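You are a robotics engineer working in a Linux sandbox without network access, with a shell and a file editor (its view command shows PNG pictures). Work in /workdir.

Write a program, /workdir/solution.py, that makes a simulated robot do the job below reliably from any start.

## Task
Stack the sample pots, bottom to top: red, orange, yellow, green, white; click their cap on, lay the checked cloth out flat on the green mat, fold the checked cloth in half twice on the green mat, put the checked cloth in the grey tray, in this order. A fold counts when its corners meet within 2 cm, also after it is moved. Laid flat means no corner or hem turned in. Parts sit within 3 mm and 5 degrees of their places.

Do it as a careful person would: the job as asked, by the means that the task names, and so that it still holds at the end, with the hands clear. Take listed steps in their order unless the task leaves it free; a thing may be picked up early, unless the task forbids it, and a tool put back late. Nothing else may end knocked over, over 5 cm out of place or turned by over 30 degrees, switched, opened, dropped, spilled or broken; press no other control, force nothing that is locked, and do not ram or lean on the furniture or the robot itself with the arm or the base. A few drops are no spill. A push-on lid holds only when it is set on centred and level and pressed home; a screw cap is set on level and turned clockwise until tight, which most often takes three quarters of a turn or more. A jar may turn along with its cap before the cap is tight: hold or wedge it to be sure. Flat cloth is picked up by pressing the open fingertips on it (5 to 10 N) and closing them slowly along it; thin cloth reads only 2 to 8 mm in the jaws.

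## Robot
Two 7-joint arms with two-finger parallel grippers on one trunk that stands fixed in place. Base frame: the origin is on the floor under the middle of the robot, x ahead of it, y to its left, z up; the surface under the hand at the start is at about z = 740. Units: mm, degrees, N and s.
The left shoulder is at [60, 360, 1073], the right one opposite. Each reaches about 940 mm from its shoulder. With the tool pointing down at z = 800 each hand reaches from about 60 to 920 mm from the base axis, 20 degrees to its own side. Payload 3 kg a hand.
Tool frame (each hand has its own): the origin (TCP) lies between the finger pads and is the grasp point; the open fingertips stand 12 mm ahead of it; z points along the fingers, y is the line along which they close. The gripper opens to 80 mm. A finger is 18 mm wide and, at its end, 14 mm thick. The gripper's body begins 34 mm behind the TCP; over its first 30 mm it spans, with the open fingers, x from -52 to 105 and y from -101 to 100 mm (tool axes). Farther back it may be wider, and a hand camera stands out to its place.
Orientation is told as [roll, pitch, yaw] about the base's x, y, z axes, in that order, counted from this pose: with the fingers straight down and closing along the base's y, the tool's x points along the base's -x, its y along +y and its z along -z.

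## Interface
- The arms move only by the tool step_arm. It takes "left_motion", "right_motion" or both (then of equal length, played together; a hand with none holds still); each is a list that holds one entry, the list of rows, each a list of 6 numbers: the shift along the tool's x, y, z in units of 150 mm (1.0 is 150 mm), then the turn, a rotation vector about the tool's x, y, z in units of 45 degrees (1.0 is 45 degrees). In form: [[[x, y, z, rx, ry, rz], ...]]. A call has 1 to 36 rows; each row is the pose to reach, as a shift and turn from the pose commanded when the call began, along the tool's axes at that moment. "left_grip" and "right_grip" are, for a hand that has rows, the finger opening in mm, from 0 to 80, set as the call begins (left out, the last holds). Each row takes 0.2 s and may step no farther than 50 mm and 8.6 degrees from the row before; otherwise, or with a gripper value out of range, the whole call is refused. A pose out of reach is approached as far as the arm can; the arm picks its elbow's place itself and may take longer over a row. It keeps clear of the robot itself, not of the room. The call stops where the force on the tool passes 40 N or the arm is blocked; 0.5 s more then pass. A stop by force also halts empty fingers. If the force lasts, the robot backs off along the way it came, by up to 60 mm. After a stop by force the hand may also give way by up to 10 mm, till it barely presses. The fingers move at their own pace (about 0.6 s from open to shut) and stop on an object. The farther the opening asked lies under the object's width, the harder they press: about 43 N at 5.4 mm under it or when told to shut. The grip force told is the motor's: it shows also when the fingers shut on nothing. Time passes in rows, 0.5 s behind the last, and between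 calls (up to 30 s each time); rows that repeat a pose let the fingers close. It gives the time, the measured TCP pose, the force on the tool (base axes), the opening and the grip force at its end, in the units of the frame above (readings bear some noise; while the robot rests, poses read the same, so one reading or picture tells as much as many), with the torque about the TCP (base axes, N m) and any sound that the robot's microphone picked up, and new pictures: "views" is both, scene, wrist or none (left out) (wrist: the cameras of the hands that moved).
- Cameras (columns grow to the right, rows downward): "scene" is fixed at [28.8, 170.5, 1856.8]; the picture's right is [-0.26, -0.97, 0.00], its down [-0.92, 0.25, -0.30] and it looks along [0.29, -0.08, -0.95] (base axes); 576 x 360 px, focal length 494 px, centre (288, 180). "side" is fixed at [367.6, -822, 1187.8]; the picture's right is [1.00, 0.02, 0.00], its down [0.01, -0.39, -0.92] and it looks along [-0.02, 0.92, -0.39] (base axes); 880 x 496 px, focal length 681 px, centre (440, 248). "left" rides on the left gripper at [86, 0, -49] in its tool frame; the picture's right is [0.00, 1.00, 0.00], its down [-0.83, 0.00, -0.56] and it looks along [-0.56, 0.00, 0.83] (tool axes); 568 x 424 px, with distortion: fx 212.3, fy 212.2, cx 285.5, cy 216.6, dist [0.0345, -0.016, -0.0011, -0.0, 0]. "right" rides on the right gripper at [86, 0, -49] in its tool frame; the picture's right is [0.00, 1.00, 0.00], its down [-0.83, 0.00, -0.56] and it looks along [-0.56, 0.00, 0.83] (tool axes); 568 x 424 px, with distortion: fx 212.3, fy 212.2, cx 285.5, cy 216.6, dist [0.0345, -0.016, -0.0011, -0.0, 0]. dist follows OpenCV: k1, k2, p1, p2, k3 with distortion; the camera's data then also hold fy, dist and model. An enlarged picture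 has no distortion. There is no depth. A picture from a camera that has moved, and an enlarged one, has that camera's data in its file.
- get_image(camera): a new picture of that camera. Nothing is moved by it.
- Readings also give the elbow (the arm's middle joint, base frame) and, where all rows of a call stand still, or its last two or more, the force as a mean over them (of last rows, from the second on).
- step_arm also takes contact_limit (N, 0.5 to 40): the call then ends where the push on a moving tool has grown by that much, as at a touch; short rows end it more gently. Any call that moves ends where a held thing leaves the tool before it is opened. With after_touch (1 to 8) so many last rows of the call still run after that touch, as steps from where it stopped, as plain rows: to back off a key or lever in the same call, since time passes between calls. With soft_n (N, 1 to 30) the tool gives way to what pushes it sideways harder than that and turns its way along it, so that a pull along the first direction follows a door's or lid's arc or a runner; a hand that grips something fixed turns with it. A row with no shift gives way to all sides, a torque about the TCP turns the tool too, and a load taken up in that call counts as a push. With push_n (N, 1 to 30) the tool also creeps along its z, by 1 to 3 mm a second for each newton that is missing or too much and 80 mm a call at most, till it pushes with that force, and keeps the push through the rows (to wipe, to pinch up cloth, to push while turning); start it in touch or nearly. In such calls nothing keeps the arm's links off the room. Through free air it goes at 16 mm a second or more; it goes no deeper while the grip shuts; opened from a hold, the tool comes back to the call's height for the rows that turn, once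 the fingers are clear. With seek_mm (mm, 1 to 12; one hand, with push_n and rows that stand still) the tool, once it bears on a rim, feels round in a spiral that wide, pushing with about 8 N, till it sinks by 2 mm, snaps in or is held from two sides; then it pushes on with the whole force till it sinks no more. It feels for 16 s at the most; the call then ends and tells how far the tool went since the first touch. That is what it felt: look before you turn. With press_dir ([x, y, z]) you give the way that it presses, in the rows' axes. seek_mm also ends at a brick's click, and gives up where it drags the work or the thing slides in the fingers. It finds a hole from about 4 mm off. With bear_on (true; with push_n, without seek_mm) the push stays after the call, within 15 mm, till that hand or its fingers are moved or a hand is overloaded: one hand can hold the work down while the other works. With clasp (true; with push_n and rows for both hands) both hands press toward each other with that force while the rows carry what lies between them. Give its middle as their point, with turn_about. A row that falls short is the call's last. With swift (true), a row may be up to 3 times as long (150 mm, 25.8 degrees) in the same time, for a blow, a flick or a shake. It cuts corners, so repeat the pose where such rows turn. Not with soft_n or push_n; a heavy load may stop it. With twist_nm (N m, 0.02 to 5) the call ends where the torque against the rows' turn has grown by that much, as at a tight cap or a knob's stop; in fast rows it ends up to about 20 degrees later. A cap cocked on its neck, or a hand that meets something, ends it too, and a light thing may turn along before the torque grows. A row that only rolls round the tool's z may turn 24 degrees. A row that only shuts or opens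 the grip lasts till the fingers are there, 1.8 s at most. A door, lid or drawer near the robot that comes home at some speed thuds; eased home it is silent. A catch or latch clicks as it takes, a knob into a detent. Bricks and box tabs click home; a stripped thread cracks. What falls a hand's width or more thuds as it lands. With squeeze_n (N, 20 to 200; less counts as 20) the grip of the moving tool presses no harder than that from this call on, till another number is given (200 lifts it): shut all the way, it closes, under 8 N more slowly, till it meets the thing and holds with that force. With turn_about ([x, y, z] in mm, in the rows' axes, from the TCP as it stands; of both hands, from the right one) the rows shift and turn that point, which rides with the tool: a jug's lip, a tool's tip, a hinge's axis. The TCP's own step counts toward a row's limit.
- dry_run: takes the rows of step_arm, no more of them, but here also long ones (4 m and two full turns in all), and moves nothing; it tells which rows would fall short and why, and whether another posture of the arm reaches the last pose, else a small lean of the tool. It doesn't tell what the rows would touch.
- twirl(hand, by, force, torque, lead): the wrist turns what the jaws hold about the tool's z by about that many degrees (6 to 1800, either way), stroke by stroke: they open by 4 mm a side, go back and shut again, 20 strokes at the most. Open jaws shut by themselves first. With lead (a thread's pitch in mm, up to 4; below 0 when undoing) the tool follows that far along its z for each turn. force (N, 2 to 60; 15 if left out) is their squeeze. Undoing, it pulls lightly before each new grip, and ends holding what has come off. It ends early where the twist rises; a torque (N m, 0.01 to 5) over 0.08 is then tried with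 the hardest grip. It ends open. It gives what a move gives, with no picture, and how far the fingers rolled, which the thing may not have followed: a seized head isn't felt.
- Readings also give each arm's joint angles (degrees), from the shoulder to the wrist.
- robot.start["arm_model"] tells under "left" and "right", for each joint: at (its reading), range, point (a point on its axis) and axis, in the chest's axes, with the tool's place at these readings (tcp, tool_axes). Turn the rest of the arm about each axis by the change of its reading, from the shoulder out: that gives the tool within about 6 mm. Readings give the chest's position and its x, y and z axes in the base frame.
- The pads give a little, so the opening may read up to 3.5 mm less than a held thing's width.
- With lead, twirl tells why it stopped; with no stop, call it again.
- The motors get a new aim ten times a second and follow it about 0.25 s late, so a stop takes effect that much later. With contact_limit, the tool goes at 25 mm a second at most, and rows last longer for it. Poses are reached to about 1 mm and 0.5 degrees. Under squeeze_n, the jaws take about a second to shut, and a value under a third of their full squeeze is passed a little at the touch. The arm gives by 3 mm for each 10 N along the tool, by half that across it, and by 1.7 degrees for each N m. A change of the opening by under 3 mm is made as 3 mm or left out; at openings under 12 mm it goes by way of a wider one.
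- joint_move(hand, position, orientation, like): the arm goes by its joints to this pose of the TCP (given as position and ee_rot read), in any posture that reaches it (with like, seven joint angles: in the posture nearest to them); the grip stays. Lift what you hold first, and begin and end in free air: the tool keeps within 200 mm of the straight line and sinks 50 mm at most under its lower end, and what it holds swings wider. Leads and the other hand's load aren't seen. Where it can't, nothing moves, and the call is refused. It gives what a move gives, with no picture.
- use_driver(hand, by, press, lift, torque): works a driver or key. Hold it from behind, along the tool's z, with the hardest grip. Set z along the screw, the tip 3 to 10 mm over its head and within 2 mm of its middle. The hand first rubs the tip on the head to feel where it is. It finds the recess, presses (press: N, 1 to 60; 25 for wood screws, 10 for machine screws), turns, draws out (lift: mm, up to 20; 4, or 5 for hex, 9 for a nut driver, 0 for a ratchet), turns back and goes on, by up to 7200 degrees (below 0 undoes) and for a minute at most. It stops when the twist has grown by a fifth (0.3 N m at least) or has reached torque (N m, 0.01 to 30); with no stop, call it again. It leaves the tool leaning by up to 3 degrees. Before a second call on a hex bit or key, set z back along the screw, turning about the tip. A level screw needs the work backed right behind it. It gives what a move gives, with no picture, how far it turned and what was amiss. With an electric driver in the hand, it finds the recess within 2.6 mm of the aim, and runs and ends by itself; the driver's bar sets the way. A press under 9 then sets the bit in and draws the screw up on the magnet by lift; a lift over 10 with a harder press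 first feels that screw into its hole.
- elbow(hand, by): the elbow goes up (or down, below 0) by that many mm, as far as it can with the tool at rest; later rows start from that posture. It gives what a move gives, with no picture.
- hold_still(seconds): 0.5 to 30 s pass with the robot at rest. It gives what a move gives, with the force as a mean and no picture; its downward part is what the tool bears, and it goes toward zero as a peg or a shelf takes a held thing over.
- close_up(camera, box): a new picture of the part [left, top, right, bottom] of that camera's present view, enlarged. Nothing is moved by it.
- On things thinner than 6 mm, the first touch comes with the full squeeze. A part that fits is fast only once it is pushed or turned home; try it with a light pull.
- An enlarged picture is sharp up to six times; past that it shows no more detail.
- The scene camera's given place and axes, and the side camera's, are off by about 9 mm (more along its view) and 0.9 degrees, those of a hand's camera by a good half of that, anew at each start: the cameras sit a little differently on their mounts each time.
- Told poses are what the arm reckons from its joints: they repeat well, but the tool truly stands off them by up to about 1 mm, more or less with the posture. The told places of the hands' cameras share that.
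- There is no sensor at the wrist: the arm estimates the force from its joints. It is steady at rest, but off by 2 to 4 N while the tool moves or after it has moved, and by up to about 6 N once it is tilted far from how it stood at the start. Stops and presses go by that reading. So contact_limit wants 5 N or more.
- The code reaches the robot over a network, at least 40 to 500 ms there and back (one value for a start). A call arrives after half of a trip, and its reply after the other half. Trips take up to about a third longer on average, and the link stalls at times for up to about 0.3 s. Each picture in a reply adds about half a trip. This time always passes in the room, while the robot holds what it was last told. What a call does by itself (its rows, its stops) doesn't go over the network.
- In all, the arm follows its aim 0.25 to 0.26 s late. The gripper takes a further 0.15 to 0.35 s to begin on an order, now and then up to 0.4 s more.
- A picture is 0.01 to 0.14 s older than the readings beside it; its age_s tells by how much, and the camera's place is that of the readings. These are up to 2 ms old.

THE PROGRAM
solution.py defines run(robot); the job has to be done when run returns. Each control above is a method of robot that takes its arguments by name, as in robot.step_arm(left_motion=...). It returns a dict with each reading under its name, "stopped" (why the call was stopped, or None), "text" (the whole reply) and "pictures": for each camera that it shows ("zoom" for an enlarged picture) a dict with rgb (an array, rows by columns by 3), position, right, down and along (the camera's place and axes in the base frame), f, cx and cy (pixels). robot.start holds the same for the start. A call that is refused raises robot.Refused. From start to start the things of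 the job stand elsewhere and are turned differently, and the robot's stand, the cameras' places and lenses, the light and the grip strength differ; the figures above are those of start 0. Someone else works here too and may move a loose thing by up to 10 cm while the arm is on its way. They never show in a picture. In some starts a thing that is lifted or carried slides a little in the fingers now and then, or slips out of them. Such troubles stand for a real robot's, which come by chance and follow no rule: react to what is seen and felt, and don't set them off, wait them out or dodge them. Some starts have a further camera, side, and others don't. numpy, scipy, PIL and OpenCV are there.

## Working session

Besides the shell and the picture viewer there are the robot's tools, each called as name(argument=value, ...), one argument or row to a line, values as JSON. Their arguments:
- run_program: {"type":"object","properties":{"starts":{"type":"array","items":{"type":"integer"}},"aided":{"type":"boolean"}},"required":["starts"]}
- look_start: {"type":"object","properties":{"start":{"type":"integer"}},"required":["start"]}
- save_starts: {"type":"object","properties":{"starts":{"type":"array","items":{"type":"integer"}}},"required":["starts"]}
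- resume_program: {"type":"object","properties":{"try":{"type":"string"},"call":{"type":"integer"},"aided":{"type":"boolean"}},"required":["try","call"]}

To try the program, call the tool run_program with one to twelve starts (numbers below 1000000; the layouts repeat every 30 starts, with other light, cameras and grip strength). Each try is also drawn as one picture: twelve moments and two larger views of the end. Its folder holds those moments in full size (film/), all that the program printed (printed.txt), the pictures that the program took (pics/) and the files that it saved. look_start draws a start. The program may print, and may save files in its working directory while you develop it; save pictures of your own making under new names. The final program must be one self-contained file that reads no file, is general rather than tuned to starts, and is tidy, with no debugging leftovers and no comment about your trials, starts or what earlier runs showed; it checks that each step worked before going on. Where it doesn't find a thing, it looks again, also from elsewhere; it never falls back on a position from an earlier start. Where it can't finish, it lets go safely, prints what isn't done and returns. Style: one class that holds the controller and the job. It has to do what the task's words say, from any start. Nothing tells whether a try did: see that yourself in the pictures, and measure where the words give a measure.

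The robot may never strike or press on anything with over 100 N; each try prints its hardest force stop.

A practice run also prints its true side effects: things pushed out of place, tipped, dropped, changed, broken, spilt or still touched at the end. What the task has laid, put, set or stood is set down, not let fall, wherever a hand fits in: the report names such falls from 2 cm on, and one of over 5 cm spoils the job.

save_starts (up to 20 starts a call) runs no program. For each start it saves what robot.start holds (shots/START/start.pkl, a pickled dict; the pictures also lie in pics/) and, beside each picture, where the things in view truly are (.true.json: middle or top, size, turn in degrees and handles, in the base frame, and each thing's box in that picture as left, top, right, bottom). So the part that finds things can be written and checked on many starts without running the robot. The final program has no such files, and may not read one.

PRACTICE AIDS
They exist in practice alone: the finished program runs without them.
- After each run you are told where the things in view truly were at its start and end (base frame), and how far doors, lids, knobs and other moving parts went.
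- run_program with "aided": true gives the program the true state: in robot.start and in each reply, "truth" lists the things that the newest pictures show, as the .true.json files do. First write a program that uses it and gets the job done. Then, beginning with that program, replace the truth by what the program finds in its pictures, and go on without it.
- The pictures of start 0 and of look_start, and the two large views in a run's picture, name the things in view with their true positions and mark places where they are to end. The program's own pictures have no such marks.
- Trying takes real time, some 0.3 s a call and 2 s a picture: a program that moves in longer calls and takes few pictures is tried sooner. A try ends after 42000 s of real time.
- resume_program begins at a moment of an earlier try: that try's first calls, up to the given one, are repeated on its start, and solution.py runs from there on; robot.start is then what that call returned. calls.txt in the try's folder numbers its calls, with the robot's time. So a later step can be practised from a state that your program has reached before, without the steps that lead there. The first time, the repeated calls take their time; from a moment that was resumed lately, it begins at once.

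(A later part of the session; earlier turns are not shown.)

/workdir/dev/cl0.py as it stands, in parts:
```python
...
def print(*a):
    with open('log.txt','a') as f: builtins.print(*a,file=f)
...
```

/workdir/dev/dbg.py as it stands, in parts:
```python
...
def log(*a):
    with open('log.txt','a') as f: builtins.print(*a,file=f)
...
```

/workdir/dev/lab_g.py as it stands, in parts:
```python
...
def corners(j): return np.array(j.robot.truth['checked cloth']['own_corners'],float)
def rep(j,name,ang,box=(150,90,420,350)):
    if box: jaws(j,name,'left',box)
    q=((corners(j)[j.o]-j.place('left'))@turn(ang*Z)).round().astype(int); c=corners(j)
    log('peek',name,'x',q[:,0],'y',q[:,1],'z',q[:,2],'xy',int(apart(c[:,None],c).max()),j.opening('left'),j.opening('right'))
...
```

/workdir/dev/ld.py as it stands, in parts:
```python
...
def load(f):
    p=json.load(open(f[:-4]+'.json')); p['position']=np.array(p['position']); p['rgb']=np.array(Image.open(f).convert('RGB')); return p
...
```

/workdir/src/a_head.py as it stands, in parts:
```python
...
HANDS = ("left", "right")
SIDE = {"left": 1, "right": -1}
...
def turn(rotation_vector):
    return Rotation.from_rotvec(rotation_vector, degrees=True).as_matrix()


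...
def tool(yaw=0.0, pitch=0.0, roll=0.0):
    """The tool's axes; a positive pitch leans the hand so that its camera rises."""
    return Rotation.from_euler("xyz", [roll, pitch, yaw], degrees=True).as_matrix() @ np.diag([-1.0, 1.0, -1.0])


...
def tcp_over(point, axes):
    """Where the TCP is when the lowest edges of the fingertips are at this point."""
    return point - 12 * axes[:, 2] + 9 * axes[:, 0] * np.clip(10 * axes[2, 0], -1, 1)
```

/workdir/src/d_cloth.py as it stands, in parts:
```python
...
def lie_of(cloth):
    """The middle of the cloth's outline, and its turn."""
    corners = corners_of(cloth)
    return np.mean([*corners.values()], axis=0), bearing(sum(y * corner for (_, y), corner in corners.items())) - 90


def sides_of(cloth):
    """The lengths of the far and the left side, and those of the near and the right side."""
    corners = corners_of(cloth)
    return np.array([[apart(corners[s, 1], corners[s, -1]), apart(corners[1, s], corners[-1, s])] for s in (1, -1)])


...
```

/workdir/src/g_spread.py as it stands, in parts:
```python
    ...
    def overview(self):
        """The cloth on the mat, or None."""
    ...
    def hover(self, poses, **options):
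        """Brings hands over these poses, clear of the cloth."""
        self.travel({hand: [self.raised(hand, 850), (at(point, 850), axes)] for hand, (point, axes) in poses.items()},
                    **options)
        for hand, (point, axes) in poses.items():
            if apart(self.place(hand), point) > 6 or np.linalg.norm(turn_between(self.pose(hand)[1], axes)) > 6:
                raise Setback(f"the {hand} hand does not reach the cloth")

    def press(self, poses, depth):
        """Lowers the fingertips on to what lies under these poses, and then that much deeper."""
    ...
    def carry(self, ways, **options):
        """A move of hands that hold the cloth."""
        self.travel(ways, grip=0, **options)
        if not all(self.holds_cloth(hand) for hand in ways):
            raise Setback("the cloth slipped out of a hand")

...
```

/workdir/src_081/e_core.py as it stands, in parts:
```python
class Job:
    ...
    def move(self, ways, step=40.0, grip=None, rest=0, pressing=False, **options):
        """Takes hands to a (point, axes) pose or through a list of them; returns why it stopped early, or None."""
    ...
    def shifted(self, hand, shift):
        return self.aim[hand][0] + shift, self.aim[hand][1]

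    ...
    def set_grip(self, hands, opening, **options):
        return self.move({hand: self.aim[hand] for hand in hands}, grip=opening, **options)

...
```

```bash
cd /workdir && ls dev && cat dev/lab_g.py dev/v.sh dev/mk.sh dev/r_cloth.py dev/r_var.py dev/w.sh; cat dev/f3.py
```

```text
L
ap.py
base0.py
bc.py
cc.py
cl0.py
cs.py
cz.py
dbg.py
dn.py
ev.py
ev.sh
f2.py
f3.py
fd.py
fl.py
g2.py
h0.txt
h61.txt
h62.txt
h77.txt
h8.txt
hd.sh
j2.py
jw.py
l.sh
lab_0.py
lab_e.py
lab_f.py
lab_g.py
last.sh
ld.py
lg.sh
mk.sh
mont.py
o2.py
op.py
p1.py
ph.py
pin.py
put.py
pv.py
r_all.py
r_cloth.py
r_h.py
r_p.py
r_pots.py
r_q.py
r_spread.py
r_t.py
r_two.py
r_var.py
res.py
rows.py
sh.py
sp.py
sub.py
t1.py
t2.py
t3.py
t4.py
t5.py
t6.py
t7.py
t8.py
t9.py
tops.py
trial.py
tv.py
v.sh
v0.py
w.sh
which.py
z.py
peek=lambda *a:0
def corners(j): return np.array(j.robot.truth['checked cloth']['own_corners'],float)
def rep(j,name,ang,box=(150,90,420,350)):
    if box: jaws(j,name,'left',box)
    q=((corners(j)[j.o]-j.place('left'))@turn(ang*Z)).round().astype(int); c=corners(j)
    log('peek',name,'x',q[:,0],'y',q[:,1],'z',q[:,2],'xy',int(apart(c[:,None],c).max()),j.opening('left'),j.opening('right'))
def soft(j,poses,W,stop,lift):
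    j.hover(poses,grip=W,squeeze_n=200)
    pressed=j.press(poses,3)
    for o in np.arange(W-5,stop-1,-5): j.move(pressed,grip=o,pressing=True)
    j.move({h:(p+lift*Z,a) for h,(p,a) in poses.items()},step=3)
    j.set_grip(poses,14); j.set_grip(poses,0,squeeze_n=20,rest=3)
GA=0
def f2(j,W=70,stop=25,lift=8,bias=0,lean=30,drag=0):
    j.folds=1; cloth=j.overview(); a=corners(j)
    j.o=sorted(np.argsort(-a[:,0])[:2],key=lambda k:-a[k,2])+sorted(np.argsort(a[:,0])[:2],key=lambda k:a[k,2])
    middle, angle = lie_of(cloth)
    half, poses = sides_of(cloth)[:, 0].mean() / 2, {}
    for hand, inset, pitch in (("left", 7.5, -15), ("right", 5.5, -7)):
        axes = tool(angle - 90 * SIDE[hand], pitch)
        poses[hand] = tcp_over(middle + turn(angle * Z) @ [bias, SIDE[hand] * (half - inset), 0], axes), axes
    soft(j,poses,W,stop,lift); rep(j,'gath',angle,(165,190,405,370))
    hang=SHORT/2-W/2+lift; goal=at((510,max(j.mat[1]-168,150)),TABLE)
    mid = at(np.mean([point for point, _ in poses.values()], axis=0), TABLE)
    spin, way = turn((GA - angle) * Z), heading(GA)
    def through(*stations):
        return {hand: [(goal + spin @ (point - mid) - before * way + height * Z, pointed(spin @ axes, -way, l))
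                       for before, height, l in stations] for hand, (point, axes) in poses.items()}
    j.carry({hand: (point + (hang +30) * Z, axes) for hand, (point, axes) in poses.items()}, step=20,rest=3); rep(j,'hang',angle)
    j.carry(through((300, hang + 20, 45),(300, hang - 55, 45)), step=20, rest=3); rep(j,'edge',GA)
    j.carry(through((150, hang - 55, 40), (0, 20, 27)), step=15); rep(j,'down',GA)
    j.set_grip(poses, 22)
    j.move(through((-25, 45, 27)), step=5, grip=22); rep(j,'free',GA)
    j.let_go(*poses); j.park('right'); j.overview()
def iron(j):
    cloth=j.overview(); cs=corners_of(cloth)
    for (x,y),c in cs.items():
        k=apart(corners(j),c).argmin()
        if corners(j)[k,2]<745: continue
        hand='left' if x>0 or y<0 else 'left'
        out=unit(x*X+y*Y); pitch=np.interp(apart(c,SHOULDER[hand]),[300,360],[15,0])
        axes=tool(nearest_turn(bearing(out),bearing(c-SHOULDER[hand]),90),pitch)
        for inset,depth in ((14,1),(14,7),(28,7)):
            p=tcp_over(c-inset*out,axes)
            j.hover({hand:(p,axes)},grip=0)
            if depth==1: jaws(j,'before',hand,(225,130,345,230))
            j.press({hand:(p+2*Z,axes)},depth); j.robot.hold_still(seconds=2)
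            F=j.state[hand+'_force'][2]
            j.hover({hand:(p,axes)}); jaws(j,'after',hand,(225,130,345,230)); log('peek',x,y,inset,F,(corners(j)[k]-c).round())
def spin_test(j):
    cloth=j.overview(); middle,angle=lie_of(cloth)
    for a,b in ((-70,0),(0,-70)):
        p=tcp_over(middle,tool(a,0)); poses={'left':(p,tool(a))}
        j.hover(poses,grip=78); p=j.press(poses,.7)['left'][0]
        j.travel({'left':[(p,tool(t)) for t in np.linspace(a,b,15)]},pressing=True); j.overview()
def slip(j):
    j.folds=1; cloth=j.overview(); a=corners(j)
    j.o=sorted(np.argsort(-a[:,0])[:2],key=lambda k:-a[k,2])+sorted(np.argsort(a[:,0])[:2],key=lambda k:a[k,2])
    middle, angle = lie_of(cloth)
    half, poses = sides_of(cloth)[:, 0].mean() / 2, {}
    for hand, inset, pitch in (("left", 7.5, -15), ("right", 5.5, -7)):
        axes = tool(angle - 90 * SIDE[hand], pitch)
        poses[hand] = tcp_over(middle + turn(angle * Z) @ [-7, SIDE[hand] * (half - inset), 0], axes), axes
    j.hover(poses,grip=70,squeeze_n=200)
    j.travel({h:(p+35*Z,a) for h,(p,a) in poses.items()}); rep(j,'before',angle,(20,140,400,330))
    j.gather({h:(*p,0*X) for h,p in poses.items()},70); B=(225,235,345,365); rep(j,'gath',angle,B)
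    for dz in (15,45,50,80):
        j.carry({h:j.shifted(h,dz*Z) for h in HANDS},step=15); rep(j,'up',angle,B)
        if dz==45: rep(j,'up',angle)
    rep(j,'all',angle)
# usage: v.sh labfile statedir 'python line'
cd /workdir; (cat dev/$1.py; sh dev/hd.sh runs/$2; echo "    $3") | sh dev/mk.sh
# usage: sh dev/mk.sh <<EOF  (run function on stdin)
cd /workdir; cat src/[a-y]_*.py dev/dbg.py - > solution.py; python3 -m py_compile solution.py && rm -rf __pycache__
def run(robot):
    global LIMIT; LIMIT=900
    Job.stack_pots=Job.locate_tray
    Job(Spy(robot)).run()
def run(robot):
    global LIMIT; LIMIT=1200
    Job(Spy(robot)).run()
cd /workdir; d=$(ls -d runs/* | tail -1); echo $d; grep -E "^cloth|peek|jaws|SETB|reach|block|limit|^short" $d/log.txt | cut -c1-170
import sys,re,numpy as np
np.set_printoptions(linewidth=200)
C=lambda m:np.array(eval(re.search(r'\[\[.*\]\]',m).group(0)),float)
V=lambda s:np.array([float(v) for v in s.split()])
for d in sys.argv[1:]:
    L=open(d+'/log.txt').read().split('\n')
    for i,l in enumerate(L):
        if l.startswith('DO fold_second'):
            a=C(next(m for m in L[i::-1] if m.startswith('cloth')))
            far=sorted(np.argsort(-a[:,0])[:2],key=lambda k:-a[k,2]); near=sorted(np.argsort(a[:,0])[:2],key=lambda k:a[k,2]); o=far+near
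            print(d[5:8],d[-3:],end=' '); P=None
            for m in L[i:]:
                g=re.search(r' l\[([^\]]*)\] \[([^\]]*)\]',m)
                if g:
                    p=V(g.group(1))
                    if P is None and m.split()[2].startswith('gather'):
                        P=p; t=np.radians(V(g.group(2))[2]+90); R=np.array([[np.cos(t),-np.sin(t)],[np.sin(t),np.cos(t)]])
                        q=((a[o,:2]-P[:2])@R).round().astype(int); print('L',abs(q[:,0]),'y',q[:,1],end=' ')
                if m.startswith('jaws'): print(m[5:],end=' ')
                if m.startswith('peek pinched'): print('drawn',abs((C(m)[o,:2]-a[o,:2])@R)[:,0].round().astype(int),end=' ')
                if m.startswith('peek hang'): print('hang',(p[2]-C(m)[o,2]).round().astype(int),end=' ')
                if m.startswith('cloth'):
                    b=C(m)[o]; q=(b-b.mean(0)).round().astype(int); print('end',-q[:,0],q[:,1],'m',int(np.linalg.norm((b[:,None]-b)[...,:2],axis=-1).max()),end=''); break
            print()
```

```bash
cd /workdir && cat dev/lab_0.py; cat dev/dbg.py 2>/dev/null; cat dev/ev.py; cat dev/sub.py; cat dev/pv.py; cat dev/sh.py
```

```text
# ---- development only
import builtins, pickle, time, re, traceback, sys
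np.set_printoptions(precision=1,suppress=True,linewidth=200)
def log(*a):
    with open('log.txt','a') as f: builtins.print(*a,file=f)
class Spy:
    def __init__(s,r):
        s.r=r; s.start=r.start; s.Refused=r.Refused; s.truth={}; s.n=0; s.t=0; s.note(r.start)
    def note(s,o):
        for t in o.get('truth') or []: s.truth[t['name']+('_top' if 'top' in t else '')]=t
    def cloth(s):
        t=s.truth.get('checked cloth')
        if not t: return ''
        c=np.array(t['own_corners']); d=sorted(int(np.linalg.norm(c[i]-c[k])) for i in range(4) for k in range(i))
        return f"{c.astype(int).tolist()} {t['lies_open']} top{t['top_z']:.0f} d{d}"
    def __getattr__(s,name):
        def f(**k):
            o=getattr(s.r,name)(**k); s.n+=1; s.note(o)
            fr=sys._getframe(1); names=[]
            while fr and len(names)<2:
                if fr.f_code.co_name not in('move','travel','set_grip','<dictcomp>','<listcomp>','w'): names.append(fr.f_code.co_name)
                fr=fr.f_back
            if 'left_position' in o and name!='dry_run':
                s.t=o['time_s']
                hs=[h for h in HANDS if h+'_motion' in k or k.get('hand')==h]
                ex=[l for l in o['text'].split('\n') if not l.startswith(('left_','right_','time_s','chest','left joints','right joints'))]
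                ex=re.sub(r'the force on the tool changed by as much.*|; the commanded pose is now the measured one|\(the readings are from after the stop\)|approached as far as the arm can|stops so far[^N]*N','',' '.join(ex))
                log(f"#{s.n} {o['time_s']} {'<'.join(names)}",*[f"{h[0]}{np.array(o[h+'_position'])} {np.array(o[h+'_ee_rot'])} F{o[h+'_force'][2]} o{o[h+"_opening"]} g{o[h+"_gripper_force"]:.0f} j3={o[h+'_joint angles'][2]:.0f}" for h in hs],ex)
            return o
        return f
def keep(job,name,obj):
    pickle.dump((obj,dict(job.robot.truth),job.mat,{h:job.pose(h) for h in HANDS}),open(f'{job.robot.n:03d}_{name}.pkl','wb'))
_picture=Job.picture
def picture(self,hand,box=None):
    p=_picture(self,hand,box); self.first=getattr(self,"first",None) or p; keep(self,sys._getframe(1).f_code.co_name,p); return p
Job.picture=picture
def shot(j,name,p,half,cam='side'):
    pic=j.robot.start['pictures'].get(cam) if 'pictures' in j.robot.start else None
    if pic is None:
        try: pic=list(j.robot.get_image(camera=cam)['pictures'].values())[0]; j.robot.start.setdefault('pictures',{})[cam]=pic
        except Exception: return
    (u,v),_=project(pic,p); r=half*pic['f']/((p-pic['position'])@np.array(pic['along'])); hh,ww=pic['rgb'].shape[:2]
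    o=j.robot.close_up(camera=cam,box=[int(max(0,u-r)),int(max(0,v-r)),int(min(ww,u+r)),int(min(hh,v+r))])
    cv2.imwrite(f'{j.robot.n:03d}_{name}.png',list(o['pictures'].values())[0]['rgb'][...,::-1]); log('shot',name,j.robot.cloth())
def jaws(j,name,h,box=(225,190,345,290)):
    o=j.robot.close_up(camera=h,box=list(box)); cv2.imwrite(f'{j.robot.n:03d}_{name}.png',o['pictures']['zoom']['rgb'][...,::-1])
def peek(j,name):
    if j.robot.truth:
        h=min(HANDS,key=lambda h:j.place(h)[2]); o=j.robot.get_image(camera=h); cv2.imwrite(f'{j.robot.n:03d}_{name}.png',o['pictures'][h]['rgb'][...,::-1]); log('peek',name,j.place(h).astype(int),j.robot.cloth())

def spy_on(name,before=None,after=None):
    f=getattr(Job,name)
    def w(self,*a,**k):
        if before: before(self,*a,**k)
        r=f(self,*a,**k)
        if after: after(self,r,*a,**k)
        return r
    setattr(Job,name,w)
def tell(j,cloth,tag='cloth'):
    if cloth is None: log(tag,0,'none',j.robot.cloth())
    else: log(tag, round(len(cloth)/LONG/SHORT,3), sides_of(cloth).T.ravel().astype(int), round(len(cloth)/sides_of(cloth).mean(0).prod(),3), [int(d[0]) for d in dents_of(cloth)[:3]], j.robot.cloth())
for n in 'take_second_corner shake_out fling_by_corners smooth drag fold_first fold_second put_in_tray take_from_tray fold_cloth'.split():
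    spy_on(n,lambda j,*a,n=n,**k:log('DO',n))
spy_on('lay_by_hem',lambda j,hem:log('DO','lay' if far_long_hem(j.corners) else 'tips'))
spy_on('see_cloth',after=lambda j,r,*a:tell(j,r))
spy_on('cloth_in_tray',after=lambda j,r:tell(j,r,'intray'))
spy_on('stretch',after=lambda j,r,*a:log('span',r))
spy_on('edge_shift',after=lambda j,r,h,e,i:log('edge',h,round(r@i,1)))
spy_on('lower_part',after=lambda j,r,*a:log('short',round(r,1)))
spy_on('sight',after=lambda j,r,n,top,a,**k:log('sight',n,r[0]-top,round(r[1],1)))
spy_on('click_cap',after=lambda j,r,*a:log('click',r))
spy_on('check_tray',after=lambda j,r:log('DONE' if r else 'REDO',j.robot.t))
spy_on('get_bearings',after=lambda j,r:log('STATE',f"j.mat=np.array({j.mat.round(2).tolist()}); j.mount={{h:np.array(v) for h,v in { {h:v.round(3).tolist() for h,v in j.mount.items()} }.items()}}"))
spy_on('locate_tray',after=lambda j,r:log('STATE',f"j.tray=(np.array({j.tray[0].round(1).tolist()}),{j.tray[1]},TRAY)"))
LIMIT=1e9
def overdue(j):
    if j.robot.t>LIMIT: raise GiveUp('practice time is over')
spy_on('tend_cloth',overdue)
Setback.__init__=lambda s,m:(log('SETBACK',m),Exception.__init__(s,m))[1]
GiveUp.__init__=lambda s,m:(log('GIVEUP',m),Exception.__init__(s,m))[1]
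spy_on('overview',after=lambda j,r:r is not None and j.folds==2 and j.holds_cloth('right') and log('trail',apart(r,j.place('right')).max().round(1),j.place('right')))
_cs=check_shift
def check_shift(p,r,about=0):
    o=_cs(p,r,about)
    if sys._getframe(1).f_code.co_name=='fold_across': log('held',o,round(about,1))
    return o
_sf=shortfall
def shortfall(*a):
    o=_sf(*a); log('shortfall',round(o,1)); return o
spy_on('pinch',lambda j,e,h,*a,**k:h is CASTING and len(e)==2 and log('DO','swap'))
spy_on('hang_and_trail',lambda j,*a:(log('jaws',j.opening('left'),j.opening('right')),peek(j,'pinched')))
spy_on('carry',after=lambda j,r,*a,**k:k.get('step')==25 and peek(j,'hang'))
import sys,re
short=dict(take_second_corner='cast',fling_by_corners='fl',smooth='s',drag='dr',fold_first='FOLD1',fold_second='FOLD2',put_in_tray='PUT',take_from_tray='FETCH',fold_cloth='|')
for d in sys.argv[1:]:
    out=[]; n=''; last=''
    for l in open(d+'/log.txt'):
        l=l.rstrip()
        if l.startswith('#'):
            n=l.split()[0]; f=l.split()[2].split('<')[0]
            for k,t in ((r'limit at (\d+)','F'),('left the tool','LEFT'),('blocked','BLK'),('meet','MEET'),('thud','THUD'),('out of reach','OOR')):
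                m=re.search(k,l)
                if m and not(t=='LEFT' and f=='gather'): out.append(f'{n}{f}:{t}{m.group(1) if m.groups() else ""}')
        elif l.startswith('shortfall'): out.append('sf%d'%float(l.split()[1]))
        elif l.startswith('span'): out.append('sp%d'%float(l.split()[1]))
        elif l.startswith('DO '):
            k=l.split()[1]; out.append(short.get(k,k)+(n if k not in('smooth','drag','fling_by_corners') else ''))
        elif l.startswith('cloth'):
            m=re.search(r'\]\] ([\d.]+).* d(\[.*\])',l)
            if m:
                D=eval(m.group(2)); ex=f' m{D[5]}' if D[5]<70 else f' m{D[0]},{D[1]}' if D[1]<50 and D[2]>350 else ''
                out.append(f'({int(100*float(m.group(1)))}{ex})')
            else: out.append(f'({int(100*float(l.split()[1]))})')
        elif re.match('SETBACK|DONE|REDO|GIVE',l): out.append(n+l[:50].replace('SETBACK','!'))
    print(d[5:],' '.join(out))
def sub(f,a,b):
    f='/workdir/src/'+f.removesuffix('.py')+'.py'; s=open(f).read(); assert a in s,(f,a); open(f,'w').write(s.replace(a,b))
def between(f,a,b,new):
    f='/workdir/src/'+f.removesuffix('.py')+'.py'; s=open(f).read(); i=s.index(a); k=s.index(b,i) if b else len(s); open(f,'w').write(s[:i]+new+s[k:])
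exec(open('/workdir/dev/ld.py').read())
# usage: pv.py width cols run_start:n:n  raw pictures taken from call n on (-1: last)
w,cols=int(sys.argv[1]),int(sys.argv[2]); ims=[]
for a in sys.argv[3:]:
  d,*ns=a.split(':'); num=lambda f:int(f.split('/')[-1].split('_')[0])
  fs=sorted(glob.glob('runs/'+d.replace('_','_start')+'/*.pkl'),key=num)
  for n in map(int,ns):
    f=([f for f in fs if num(f)>=n>=0]+fs[-1:])[0]
    im=pickle.load(open(f,'rb'))[0]['rgb']; s=min(w/im.shape[1],.8*w/im.shape[0]); im=cv2.resize(im,None,fx=s,fy=s,interpolation=cv2.INTER_AREA)
    cv2.putText(im,f'{d[4:]}#{num(f)}',(2,12),0,.45,(255,255,0)); ims.append(im)
sheet(ims,cols)
exec(open('/workdir/dev/ld.py').read())
# usage: sh.py width cols dir... : all shots and close views of a lab run
w,cols=int(sys.argv[1]),int(sys.argv[2]); ims=[]
for d in sys.argv[3:]:
  for f in sorted(glob.glob(d+'/[0-9]*')):
    if f.endswith('pkl'):
        p=pickle.load(open(f,'rb'))[0]
        if 'dist' in p or 'see_cloth' not in f: continue
        im=p['rgb']
    elif 'pinched' in f: continue
    else: im=cv2.imread(f)[...,::-1].copy()
    s=min(w/im.shape[1],.8*w/im.shape[0]); im=cv2.resize(im,None,fx=s,fy=s,interpolation=cv2.INTER_AREA)
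    cv2.putText(im,d[5:8]+' '+f.split('/')[-1][:-4],(2,12),0,.45,(255,255,0)); ims.append(im)
sheet(ims,cols)
```

```bash
cd /workdir && cat dev/lab_e.py dev/lab_f.py; for d in runs/06[5-9]* runs/07* runs/080* runs/08[2-9]* runs/090*; do echo "$d: $(grep -E '^cloth' $d/log.txt | tail -1 | sed 's/.*d\[/d[/')"; done; ls runs/077*
```

```text
def efold(self, cloth, first, goal, turned, W=40, inset=16, bias=0, extra=25, low=10, look=True, lean=-8, back=30):
    j=self
    middle, angle = lie_of(cloth)
    if first:
        way, half, width = heading(angle - 90), LONG / 2, SHORT
        axes = {hand: tool(angle) for hand in HANDS}
    else:
        way, half, width = heading(angle), SHORT / 2, LONG / 2 + 4
        axes = {hand: tool(angle - 90 * SIDE[hand], lean) for hand in HANDS}
    left = np.cross(Z, way)
    poses = {hand: (tcp_over(middle + SIDE[hand] * (width / 2 - inset) * left + bias * way, axes[hand]), axes[hand]) for hand in HANDS}
    if first:
        self.travel({h: (at(p + 100 * SIDE[h] * Y, 880), a) for h, (p, a) in poses.items()})
        self.hover(poses, grip=W, squeeze_n=200)
        self.gather({h: (*p, way) for h, p in poses.items()}, W)
    else:
        self.hover({'right': poses['right']}, grip=W, squeeze_n=200)
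        self.gather({'right': (*poses['right'], way)}, W)
        poses = {h: (p - 45 * left, a) for h, (p, a) in poses.items()}
        middle = middle - 45 * left
        p, a = poses['right']
        self.carry({'right': [self.shifted('right', 28 * Z), (p + 30 * Z, a), (p + 10 * Z, a)]}, step=8)
        j.see_cloth('left', j.mat)
        p, a = poses['left']
        self.travel({'left': [(at(p + 60 * left, 900), a), (p + 60 * Z, a)]}, grip=70)
        self.travel({'left': (p + 9 * Z, a)}, step=15)
        self.set_grip(['left'], 0, squeeze_n=20, rest=4)
    peek(j, 'pinched')
    hang, spin = half - W / 2, turn((turned - angle) * Z)
    def st(*stations):
        return {hand: [(goal + spin @ (point - middle + (half / 2 - W / 2 - b) * way) + height * Z, spin @ pointed(ax, -way, l)) for b, height, l in stations] for hand, (point, ax) in poses.items()}
    self.carry({hand: (point + (hang - 40) * Z, pointed(ax, -way, back * first)) for hand, (point, ax) in poses.items()}, step=20)
    self.carry(st((hang + extra + 25, hang + 22, back)), step=20, rest=3)
    if look: shot(j, 'hang', np.mean([j.place(h) for h in poses], 0) - 90 * Z, 250)
    self.carry(st((hang + extra - 35, hang - 15, back), (extra, 22, 5), (0, low, 0)), step=15)
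    if look: shot(j, 'low', goal, 200)
    self.set_grip(poses, 15)
    self.move({hand: [self.shifted(hand, a * spin @ way + r * Z) for a, r in ((10, 0), (16, 4), (30, 4), (30, 20))] for hand in poses}, step=5, grip=15)
    self.let_go(*poses)
    self.travel({h: self.shifted(h, 100 * SIDE[h] * Y) for h in HANDS})
    self.park("right")
def fold2(self, cloth, R=101, Lr=95, W=55, pull=60, h=10, bias=-6, up=25, G=45):
    middle, angle = lie_of(cloth)
    axes = {hand: tool(angle - 90 * SIDE[hand], -7) for hand in HANDS}
    def pose(hand, pulled=pull, height=0):
        return tcp_over(middle + turn(angle * Z) @ [bias, (Lr if hand=='left' else -R) - pulled, height], axes[hand]), axes[hand]
    self.take_crease({"right": pose("right", 0)}, W)
    self.travel({"left": [pose("left", -60, 150), pose("left", 0, 60), pose("left", 0, h)]}, grip=G)
    self.travel({"right": [pose("right", 0, up), pose("right", height=up)], "left": [pose("left", 0, h), pose("left", height=h)]}, step=8); peek(self,'pinched')
    jaws(self,'l','left',(185,215,385,345))
    self.set_grip(["left"], 0, squeeze_n=20, rest=4); jaws(self,'l','left',(185,215,385,345))
    self.hang_and_trail({hand: pose(hand) for hand in HANDS}, SHORT / 2 - 32, angle, at((515, max(self.mat[1] - 150, 180)), TABLE), 10)
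    self.overview()
def fold2b(self, cloth, R=101, Lr=99, W=70, bias=-4, lean=-7):
    middle, angle = lie_of(cloth)
    axes = {hand: tool(angle - 90 * SIDE[hand], lean if hand=='left' else -7) for hand in HANDS}
    poses={hand:(tcp_over(middle + turn(angle * Z) @ [bias, (Lr if hand=='left' else -R), 0], axes[hand]), axes[hand]) for hand in HANDS}
    self.take_crease(poses, W); jaws(self,'l','left',(185,215,385,345))
    self.hang_and_trail(poses, SHORT / 2 - W/2, angle, at((515, max(self.mat[1] - 150, 180)), TABLE), 10)
    self.overview()
runs/065_start136: d[8, 13, 18, 70, 76, 76]
runs/066_start136: 
runs/067_start136: d[14, 61, 399, 402, 404, 408]
runs/068_start136: 
runs/069_start136: d[13, 41, 50, 96, 104, 114]
runs/070_start136: d[11, 11, 262, 264, 268, 270]
runs/071_start136: d[8, 15, 17, 22, 22, 26]
runs/072_start136: d[25, 38, 272, 293, 309, 330]
runs/073_start136: d[8, 36, 37, 44, 59, 64]
runs/074_start136: d[7, 15, 15, 29, 36, 36]
runs/075_start136: d[8, 14, 17, 20, 30, 32]
runs/076_start136: d[23, 46, 65, 80, 81, 88]
runs/077_start136: d[9, 14, 16, 16, 20, 23]
runs/078_start136: d[3, 16, 17, 17, 18, 19]
runs/079_start136: d[11, 11, 349, 350, 355, 356]
runs/080_start136: d[123, 288, 344, 392, 394, 466]
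runs/082_start160: d[12, 15, 21, 29, 30, 33]
runs/083_start160: d[11, 18, 22, 26, 31, 38]
runs/084_start160: 
runs/085_start153: d[18, 19, 19, 26, 29, 30]
runs/086_start153: d[340, 354, 406, 408, 530, 539]
runs/087_start158: d[8, 10, 17, 35, 36, 38]
runs/088_start158: d[7, 12, 345, 345, 349, 349]
runs/089_start153: d[12, 27, 34, 35, 41, 54]
runs/090_start158: d[8, 11, 346, 347, 351, 352]
002_see_cloth.pkl
003_see_cloth.pkl
023_pinched.png
024_l.png
026_l.png
027_pinched.png
037_see_cloth.pkl
038_see_cloth.pkl
calls.txt
film
film.png
log.txt
pics
printed.txt
solution.py
```

```bash
cd /workdir && sed -n 1,95p src_064/h_fold.py; cat dev/hd.sh; nproc; free -g
```

```text
    # Folding and putting away

    def turn_over(self, goals, way, hold, flap, height):
        """Carries the held flaps in an arch along this way towards their (point, outward) goals on the opposite edge.

        Returns the goals as they are seen from close by.
        """
        ways = {}
        for hand, (end, end_axes) in self.short_of(goals, hold, flap, height).items():
            start, axes = self.place(hand), self.aim[hand][1]
            crown = (start + end) / 2 + 0.43 * apart(start, end) * Z
            ways[hand] = [(start + 20 * way + 40 * Z, axes), (crown, axes @ turn(turn_between(axes, end_axes) / 2)),
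                          (end - 50 * way + 50 * Z, end_axes)]
        self.carry(ways, step=22)
        return {hand: (point + self.edge_shift(hand, point - 35 * (outward - (outward @ way) * way), -way), outward)
                for hand, (point, outward) in goals.items()}

    def fold_lengthwise(self, cloth):
        self.phases = {signs: check_phases(self.view, *corner_frame(cloth, *signs)) for signs in corners_of(cloth)}
        left, right = (corners_of(cloth)[-1, y] for y in (1, -1))
        way = np.cross(Z, unit(left - right))
        goals = hem_corners((left + right) / 2 + 3 * Y, way, min(apart(left, right), LONG) - 3)
        self.pinch(far_tips(cloth), LAYING)
        self.unroll(self.turn_over(goals, way, LAYING, BITE - 3, 5), LAYING, BITE - 3, 5)
        self.folds, self.thin_pinches = 1, 0

    def fold_across(self, cloth):
        """Takes both layers by their right end, and draws them on until the top layer's checks are in their place."""
        corners = corners_of(cloth)
        edge, goal = (corners[-1, y] + 85 * unit(corners[1, y] - corners[-1, y]) for y in (-1, 1))
        way = unit(goal - edge)
        self.pinch({"left": (edge, way)}, UPRIGHT, 44, roll=4, creep=0.55)
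        if self.opening("left") < 4.3 and self.thin_pinches < 3:
            self.thin_pinches += 1
            return self.unroll({"left": (edge, -way)}, UPRIGHT, 40, 8)
        goals = self.turn_over({"left": (goal - 7 * X, way)}, way, UPRIGHT, 35, 10)
        goal, sides, flap = goals["left"][0], np.array([np.cross(way, Z), -way]), 55
        self.travel({"right": (goal + [50, -370, 300], tool(0, 20))})
        for _ in range(4):
            self.carry(self.short_of(goals, UPRIGHT, flap, 10), step=12)
            by_bend = 33 - 2 * self.edge_shift("right", goal - 220 * way, way) @ way
            phases = check_phases(self.picture("right"), goal + [-78, 2 * CHECK_PERIOD] @ sides + 10 * Z, sides)
            missing = check_shift(phases, self.phases[-1, -1], by_bend)[1]
            flap -= np.clip(missing, 0, flap - 14)
            if missing < 4:
                break
        self.unroll(goals, UPRIGHT, flap, 10)
        self.folds = 2

    def corners_meet(self, cloth, slack):
        """Whether the corners of the top layer are as good as at those of the folded cloth's outline."""
        origins = {(-1, 1): (1, 1), (-1, -1): (1, -1)} if self.folds == 1 else {(-1, 1): (-1, -1)}
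        frames = {origin: corner_frame(cloth, *signs) for signs, origin in origins.items()}
        return all(shortfall(self.view, corner + 6 * self.folds * Z, sides, self.phases[origin]) < slack
                   for origin, (corner, sides) in frames.items())

    def put_in_tray(self, cloth):
        """Takes the cloth where both folds meet, so that no layer can slide, and trails it over the rim."""
        self.park("left")
        self.locate_tray()
        corners = corners_of(cloth)
        inward = unit(corners[-1, 1] - corners[1, -1])
        self.pinch({"right": (corners[1, -1], inward)}, LAYING, 60, roll=2.5, creep=0.6)
        middle, angle, _ = self.tray
        end = at(middle - 70 * heading(angle + 131), TABLE + TRAY_FLOOR + 20)

        def over_tray(*stations):
            return [(end + before * heading(angle + 134) + height * Z, tool(angle + 42)) for before, height in stations]

        lift = [self.shifted("right", 15 * inward + 50 * Z), self.shifted("right", 80 * Z)]
        self.carry({"right": lift + over_tray((220, 72))}, step=15)
        self.overview()
        self.carry({"right": over_tray((100, 72), (45, 50), (0, 0))}, step=8)
        self.set_grip(["right"], 16)
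        self.move({"right": over_tray((0, 10), (-26, 12), (-26, 0), (-26, 0), (-20, 120))}, step=6, grip=16)

    def cloth_in_tray(self):
        """The cloth if it lies in the tray or over its rim, else None."""
        floor = at(self.tray[0], TABLE + TRAY_FLOOR)
        for _ in self.survey(floor - self.mat, floor - self.mat + [-40, 60, 0]):
            cloth = self.see_cloth("right", floor)
            if cloth is not None and outside(cloth, *self.tray).min() < -40:
                return dyed_part(self.view, cloth)
        return None

    def take_from_tray(self, cloth):
        inner = cloth[outside(cloth, *self.tray) < outside(cloth, *self.tray).min() + 30].mean(0)
        spot = self.tray[0] + np.clip(inner - self.tray[0], -55, 55)
        point = tcp_over(at(spot, TABLE + TRAY_FLOOR), tool())
        self.hover({"right": (point, tool())}, grip=70, squeeze_n=200)
        self.gather({"right": (point, tool(), Y)}, 70)
        self.carry({"right": self.raised("right", 1180)}, step=20)
        self.put_down()
        self.park("right")

# usage: hd.sh run_dir : the first lines of run() for resuming it
echo 'def run(robot):'; echo '    j=Job(Spy(robot))'; grep STATE $1/log.txt | head -2 | sed 's/STATE/   /'
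2
               total        used        free      shared  buff/cache   available
Mem:               3           0           3           0           0           3
Swap:              0           0           0
```

```bash
cd /workdir && tail -3 runs/076*/solution.py | cut -c1-200; tail -1 runs/077*/solution.py | cut -c1-200; grep -E "^cloth|peek|jaws" runs/076*/log.txt runs/077*/log.txt | cut -c1-220; cat dev/ld.py; python3 - <<'E'
import cv2,numpy as np,pickle
ims=[cv2.resize(cv2.imread('runs/077_start136/'+f),(500,360)) for f in ('023_pinched.png','024_l.png','026_l.png')]
p=pickle.load(open('runs/077_start136/038_see_cloth.pkl','rb')); print(p[1]['checked cloth'])
ims.append(cv2.resize(p[0]['rgb'][...,::-1],(500,360)))
cv2.imwrite('pics/m.png',np.vstack([np.hstack(ims[:2]),np.hstack(ims[2:])]))
E
python3 dev/f3.py runs/081_*
```

```text
    j.mat=np.array([494.15, 293.01, 740.0]); j.mount={h:np.array(v) for h,v in {'left': [7.809, -0.592, -4.719, -0.003, 0.257, -0.212], 'right': [-0.473, -6.524, -0.144, 0.374, -0.028, -0.078]}.items(
    j.tray=(np.array([574.1, -147.0, 770.0]),0,TRAY)
    fold2(j,j.overview(),G=36,h=20,up=45,pull=70)
    fold2(j,j.overview(),G=62,h=9,up=60,pull=75,bias=-2,Lr=100,W=70)
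runs/076_start136/log.txt:cloth 0.52 [213 213 358 356] 0.989 [8, 7, 3] [[294, 278, 741], [629, 400, 741], [630, 395, 751], [301, 278, 750]] 0.51 top752 d[11, 11, 349, 350, 355, 356]
runs/076_start136/log.txt:peek pinched [484 260 773] [[342, 198, 741], [623, 319, 741], [624, 313, 751], [349, 198, 750]] 0.43 top800 d[11, 11, 298, 299, 304, 305]
runs/076_start136/log.txt:jaws 2.3 4.6
runs/076_start136/log.txt:peek pinched [484 260 773] [[343, 198, 741], [623, 319, 741], [624, 314, 751], [358, 207, 751]] 0.42 top800 d[11, 20, 286, 287, 304, 305]
runs/076_start136/log.txt:cloth 0.297 [208 258 268 175] 0.83 [80, 57, 34] [[327, 163, 776], [398, 182, 741], [371, 220, 741], [368, 238, 755]] 0.28 top781 d[23, 46, 65, 80, 81, 88]
runs/077_start136/log.txt:cloth 0.52 [212 213 358 356] 0.989 [8, 7, 3] [[294, 278, 741], [629, 400, 741], [630, 395, 751], [301, 278, 750]] 0.51 top752 d[11, 11, 349, 350, 355, 356]
runs/077_start136/log.txt:peek pinched [488 261 761] [[373, 216, 741], [597, 307, 741], [598, 301, 751], [379, 216, 750]] 0.36 top828 d[10, 11, 234, 236, 240, 241]
runs/077_start136/log.txt:jaws 4.4 4.6
runs/077_start136/log.txt:peek pinched [488 261 762] [[378, 221, 741], [597, 306, 741], [598, 301, 751], [385, 221, 750]] 0.35 top828 d[11, 11, 227, 228, 234, 234]
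runs/077_start136/log.txt:cloth 0.268 [210 219 182 183] 0.989 [10, 2, 2] [[394, 273, 741], [407, 279, 741], [416, 281, 741], [404, 270, 754]] 0.26 top762 d[9, 14, 16, 16, 20, 23]
import glob,pickle,json,sys,time
from PIL import Image
exec(''.join(open(f).read() for f in sorted(glob.glob('/workdir/src/[a-d]_*.py'))))
np.set_printoptions(precision=2,suppress=True,linewidth=200)
def load(f):
    p=json.load(open(f[:-4]+'.json')); p['position']=np.array(p['position']); p['rgb']=np.array(Image.open(f).convert('RGB')); return p
def sheet(ims,cols,out='/workdir/pics/m.png'):
    h=max(i.shape[0] for i in ims); w=max(i.shape[1] for i in ims); M=np.zeros((h*((len(ims)+cols-1)//cols),w*cols,3),np.uint8)
    for k,i in enumerate(ims): M[h*(k//cols):,w*(k%cols):][:i.shape[0],:i.shape[1]]=i if i.ndim==3 else i[...,None]
    Image.fromarray(M).save(out)
{'name': 'checked cloth', 'centre': [490.0, 181.0, 744.0], 'corners': [[406.0, 67.0, 750.0], [583.0, 80.0, 752.0], [571.0, 286.0, 745.0], [394.0, 273.0, 741.0]], 'top_z': 762.0, 'own_corners': [[394.0, 273.0, 741.0], [407.0, 279.0, 741.0], [416.0, 281.0, 741.0], [404.0, 270.0, 754.0]], 'lies_open': 0.26}
081 139 L [176 182 174 160] y [-3  9  3 -7] 7.0 4.1 drawn [30 30 25 32] end [ -3 -10  22  -8] [ 2 14 -8 -6] m 38
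081 150 L [178 174 172 168] y [-2 -3  6  1] 8.0 3.4 drawn [32 32 29 30] end [-4  4  3 -3] [ 1 -2  3 -3] m 8
081 151 L [179 176 175 173] y [10  1  5  7] 4.2 4.0 drawn [33 33 25 27] end [-14  -7  18   4] [ 13   2 -13  -1] m 41
081 152 L [179 183 165 174] y [8 5 2 3] 13.0 4.4 drawn [29 29 28 30] end [-6 14 -6 -4] [  2 -11   3   7] m 25
081 152 L [180 183 173 164] y [3 5 4 1] 7.5 3.6 drawn [35 30 32 33] 
081 153 L [175 183 172 171] y [-1  3  4  8] 4.0 5.0 drawn [35 33 31 31] end [-17   4  13  -1] [-1  4 -8  6] m 30
081 154 L [180 178 175 162] y [ 7  3  5 -3] 4.0 3.4 drawn [34 33 25 28] end [-11  -4  20  -6] [  9   1 -10  -1] m 36
081 156 L [175 181 173 145] y [  2   1   7 -22] 4.0 4.6 drawn [33 27 32 31] end [ -9  22  -4 -10] [  7 -11  15 -11] m 36
081 157 L [171 182 173 173] y [-1  7  8  1] 4.0 11.5 drawn [32 32 23 26] end [-26  -2  22   6] [-2  6 -5  2] m 47
081 158 L [178 179 173 168] y [4 7 7 4] 3.6 3.6 drawn [32 33 31 32] end [-14  -6  25  -4] [ 13   6 -22   3] m 52
081 158 L [178 177 174 167] y [-8  6  6  4] 10.4 5.8 drawn [30 30 31 32] end [ -1   1  11 -11] [-20   5   1  13] m 34
081 159 L [181 168 174 168] y [ 8 -5  7  2] 5.1 3.8 drawn [32 31 32 31] end [-6  0  6  0] [ 8  2 -2 -8] m 15
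081 160 L [180 185 157 171] y [ 4  3 -5 11] 4.0 4.0 drawn [33 33 33 34] end [  4  12 -14  -2] [-2 -6 -4 12] m 27
081 160 L [169 181 158 171] y [ 0  3 -6 11] 4.0 3.8 drawn [33 32 31 32] end [-30  22   4   4] [-10   7  -4   8] m 53
```

View /workdir/pics/m.png

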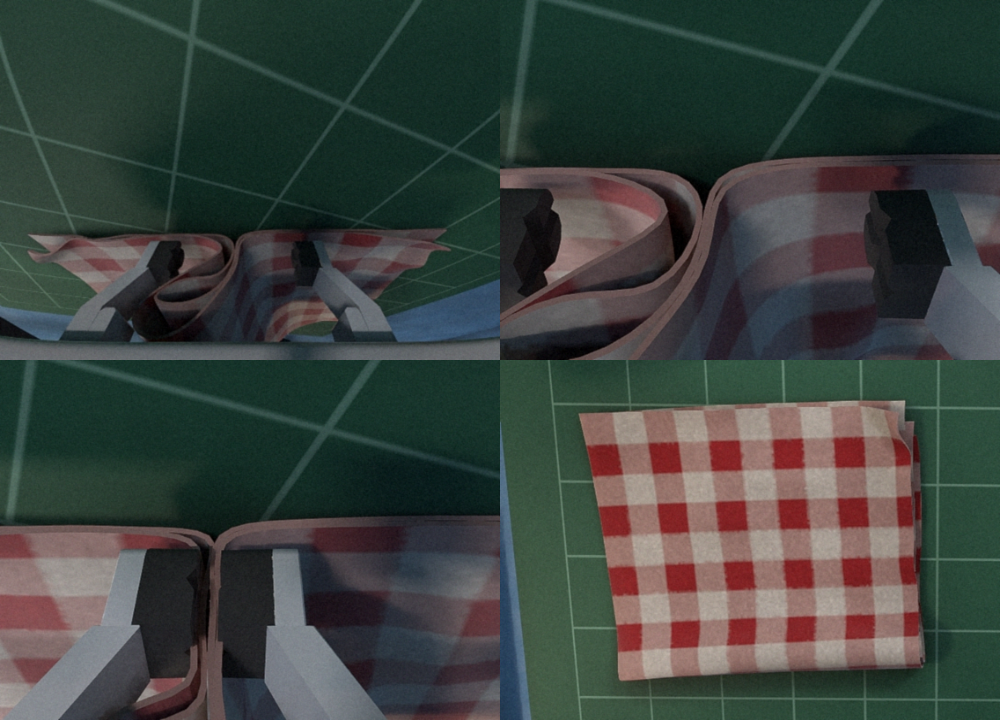

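```bash
cd /workdir && cat >> dev/lab_g.py <<'E'
def crease_poses(j,bias,li=7.5,ri=5.5,lp=-15,rp=-7):
    j.folds=1; cloth=j.overview(); a=corners(j)
    j.o=sorted(np.argsort(-a[:,0])[:2],key=lambda k:-a[k,2])+sorted(np.argsort(a[:,0])[:2],key=lambda k:a[k,2])
    middle, angle = lie_of(cloth)
    half, poses = sides_of(cloth)[:, 0].mean() / 2, {}
    for hand, inset, pitch in (("left", li, lp), ("right", ri, rp)):
        axes = tool(angle - 90 * SIDE[hand], pitch)
        poses[hand] = tcp_over(middle + turn(angle * Z) @ [bias, SIDE[hand] * (half - inset), 0], axes), axes
    return poses,angle
def trace(j,W=70):
    poses,angle=crease_poses(j,-3); B=(165,200,405,380)
    j.hover(poses,grip=W,squeeze_n=200)
    pressed=j.press(poses,3); rep(j,'press',angle,B); log('peek',j.state['left_force'],j.state['left_moment'],j.state['right_force'])
    for o in np.arange(W-5,14,-5):
        j.move(pressed,grip=o,pressing=True)
        if o in (55,40,25,15): rep(j,f'o{o}',angle,B)
    for lift in (3,6):
        j.move({h:(p+lift*Z,a) for h,(p,a) in poses.items()},step=3); rep(j,f'l{lift}',angle,B)
    j.set_grip(poses,0,squeeze_n=20,rest=3); rep(j,'shut',angle,B)
    for dz in (40,140):
        j.carry({h:j.shifted(h,dz*Z) for h in HANDS},step=15); rep(j,'up',angle,(0,100,568,400) if dz==40 else (150,90,420,350))
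E
sh dev/v.sh lab_g 081_start158 'trace(j)'; for r in 085 087 089; do grep -E "peek" runs/${r}_*/log.txt | cut -c1-170; done
```

```text
peek gath x [ 136  145 -149 -148] y [13 19  4  7] z [-11 -22 -22 -17] xy 294 5.3 9.2
peek hang x [ 17   6  -8 -13] y [ 2 18 -1  4] z [-160 -168 -170 -164] xy 30 5.3 8.6
peek down x [-121 -146 -151 -148] y [ 2 20  1  6] z [-24 -24 -22 -14] xy 30 5.6 8.2
peek free x [-151 -177 -181 -161] y [ 2 20  1 16] z [-43 -43 -41 -33] xy 30 20.5 20.1
peek gath x [ 145  146 -156 -145] y [5 7 1 2] z [-10 -21 -18 -10] xy 301 4.1 4.1
peek hang x [ 15  -3   0 -15] y [ 7  6 -8  4] z [-158 -159 -187 -161] xy 29 4.1 4.1
peek edge x [  8 -11 -15 -28] y [  4   6 -12   3] z [-156 -156 -184 -152] xy 36 4.1 4.1
peek down x [-140 -138 -170 -142] y [  8   6 -12   2] z [-33 -23 -33 -17] xy 36 4.1 4.1
peek free x [-165 -163 -195 -167] y [  8   6 -12   2] z [-58 -48 -58 -42] xy 36 21.9 21.9
peek pinched [320 242 757] [[316, 53, 751], [667, 71, 742], [649, 446, 741], [306, 421, 752]] 0.92 top759 d[344, 351, 368, 375, 502, 515]
peek hang [210 387 882] [[227, 58, 684], [218, 399, 680], [200, 404, 687], [189, 58, 691]] 0.09 top883 d[19, 38, 341, 342, 346, 347]
peek pinched [518 155 759] [[296, 257, 741], [576, 392, 742], [574, 392, 745], [309, 256, 756]] 0.44 top771 d[3, 19, 298, 299, 309, 310]
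peek hang [210  57 846] [[207, 222, 658], [197, 247, 685], [210, 254, 693], [173, 233, 687]] 0.07 top857 d[16, 27, 38, 42, 46, 47]
```

resume_program(
  try="081_start158",
  call=160,
  aided=true,
)

```text
start 158: the program ran to its end; ended at 365 s after 34 calls; force stops 0; side effects: checked cloth is still touched; picture: runs/091_start158/film.png
truly, at the start (base frame, mm): red sample pot middle [397.0, 17.0, 760.0], turned -23.0 degrees; orange sample pot middle [322.0, -185.0, 760.0], turned -80.0 degrees; yellow sample pot middle [404.0, -174.0, 760.0], turned 61.0 degrees; green sample pot middle [391.0, -77.0, 760.0], turned -114.0 degrees; white sample pot middle [302.0, 39.0, 760.0], turned -103.0 degrees; black pot cap middle [299.0, -55.0, 748.0], turned -153.0 degrees; checked cloth middle [486.0, 278.0, 764.0], its own corners [[459.0, 250.0, 741.0], [525.0, 181.0, 741.0], [432.0, 258.0, 772.0], [423.0, 429.0, 741.0]], 17% lying open; green mat top [498.0, 345.0, 740.0], turned -90.0 degrees; grey tray top [573.0, -95.0, 744.0], turned -90.0 degrees; grey tray middle [573.0, -95.0, 755.0], turned -90.0 degrees
truly, at the end (base frame, mm): red sample pot middle [398.0, 15.0, 760.0], turned -24.0 degrees; orange sample pot middle [322.0, -185.0, 760.0], turned -80.0 degrees; yellow sample pot middle [404.0, -174.0, 760.0], turned 61.0 degrees; green sample pot middle [391.0, -77.0, 760.0], turned -114.0 degrees; white sample pot middle [302.0, 33.0, 760.0], turned -100.0 degrees; black pot cap middle [299.0, -55.0, 748.0], turned -153.0 degrees; checked cloth middle [493.0, 245.0, 861.0], its own corners [[456.0, 336.0, 776.0], [459.0, 330.0, 775.0], [473.0, 334.0, 778.0], [441.0, 327.0, 788.0]], 5% lying open; green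 mat top [498.0, 345.0, 740.0], turned -90.0 degrees; grey tray top [573.0, -95.0, 744.0], turned -90.0 degrees; grey tray middle [573.0, -95.0, 755.0], turned -90.0 degrees
```

```bash
cd /workdir && sh dev/w.sh; python3 dev/sh.py 300 4 $(ls -d runs/* | tail -1)
```

```text
runs/091_start158
cloth 0.527 [211 213 359 364] 0.994 [9, 7, 7] [[295, 275, 745], [626, 397, 741], [626, 394, 752], [301, 274, 751]] 0.51 top753 d[8, 11, 346, 347, 351, 352]
peek press x [ 178  178 -172 -167] y [1 5 8 6] z [ -4 -16 -13  -6] xy 349 70.4 70.4
peek [0.0, 0.6, 9.1] [-0.21, 0.24, -0.07] [0.0, -0.1, 10.4]
peek o55 x [ 171  172 -163 -158] y [2 4 9 5] z [ -5 -16 -13  -6] xy 335 53.4 54.9
peek o40 x [ 164  164 -156 -151] y [1 5 9 5] z [ -4 -16 -13  -6] xy 319 39.8 40.1
peek o25 x [ 157  157 -148 -144] y [2 5 9 5] z [ -4 -16 -13  -6] xy 304 25.2 23.3
peek o15 x [ 152  152 -144 -139] y [2 6 9 5] z [ -5 -16 -13  -6] xy 295 15.0 13.8
peek l3 x [ 152  152 -144 -139] y [3 6 9 5] z [ -5 -16 -13  -6] xy 295 15.0 13.4
peek l6 x [ 152  153 -144 -139] y [4 6 9 5] z [ -8 -19 -16  -9] xy 296 15.0 13.4
peek shut x [ 145  145 -144 -140] y [5 7 9 6] z [ -8 -19 -16  -9] xy 289 4.2 4.4
peek up x [ 129  130 -131 -126] y [3 5 7 3] z [-48 -59 -56 -49] xy 260 4.2 4.4
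peek up x [ 18  -2  -6 -23] y [-1  1  8  5] z [-161 -165 -164 -152] xy 41 4.2 4.4
```

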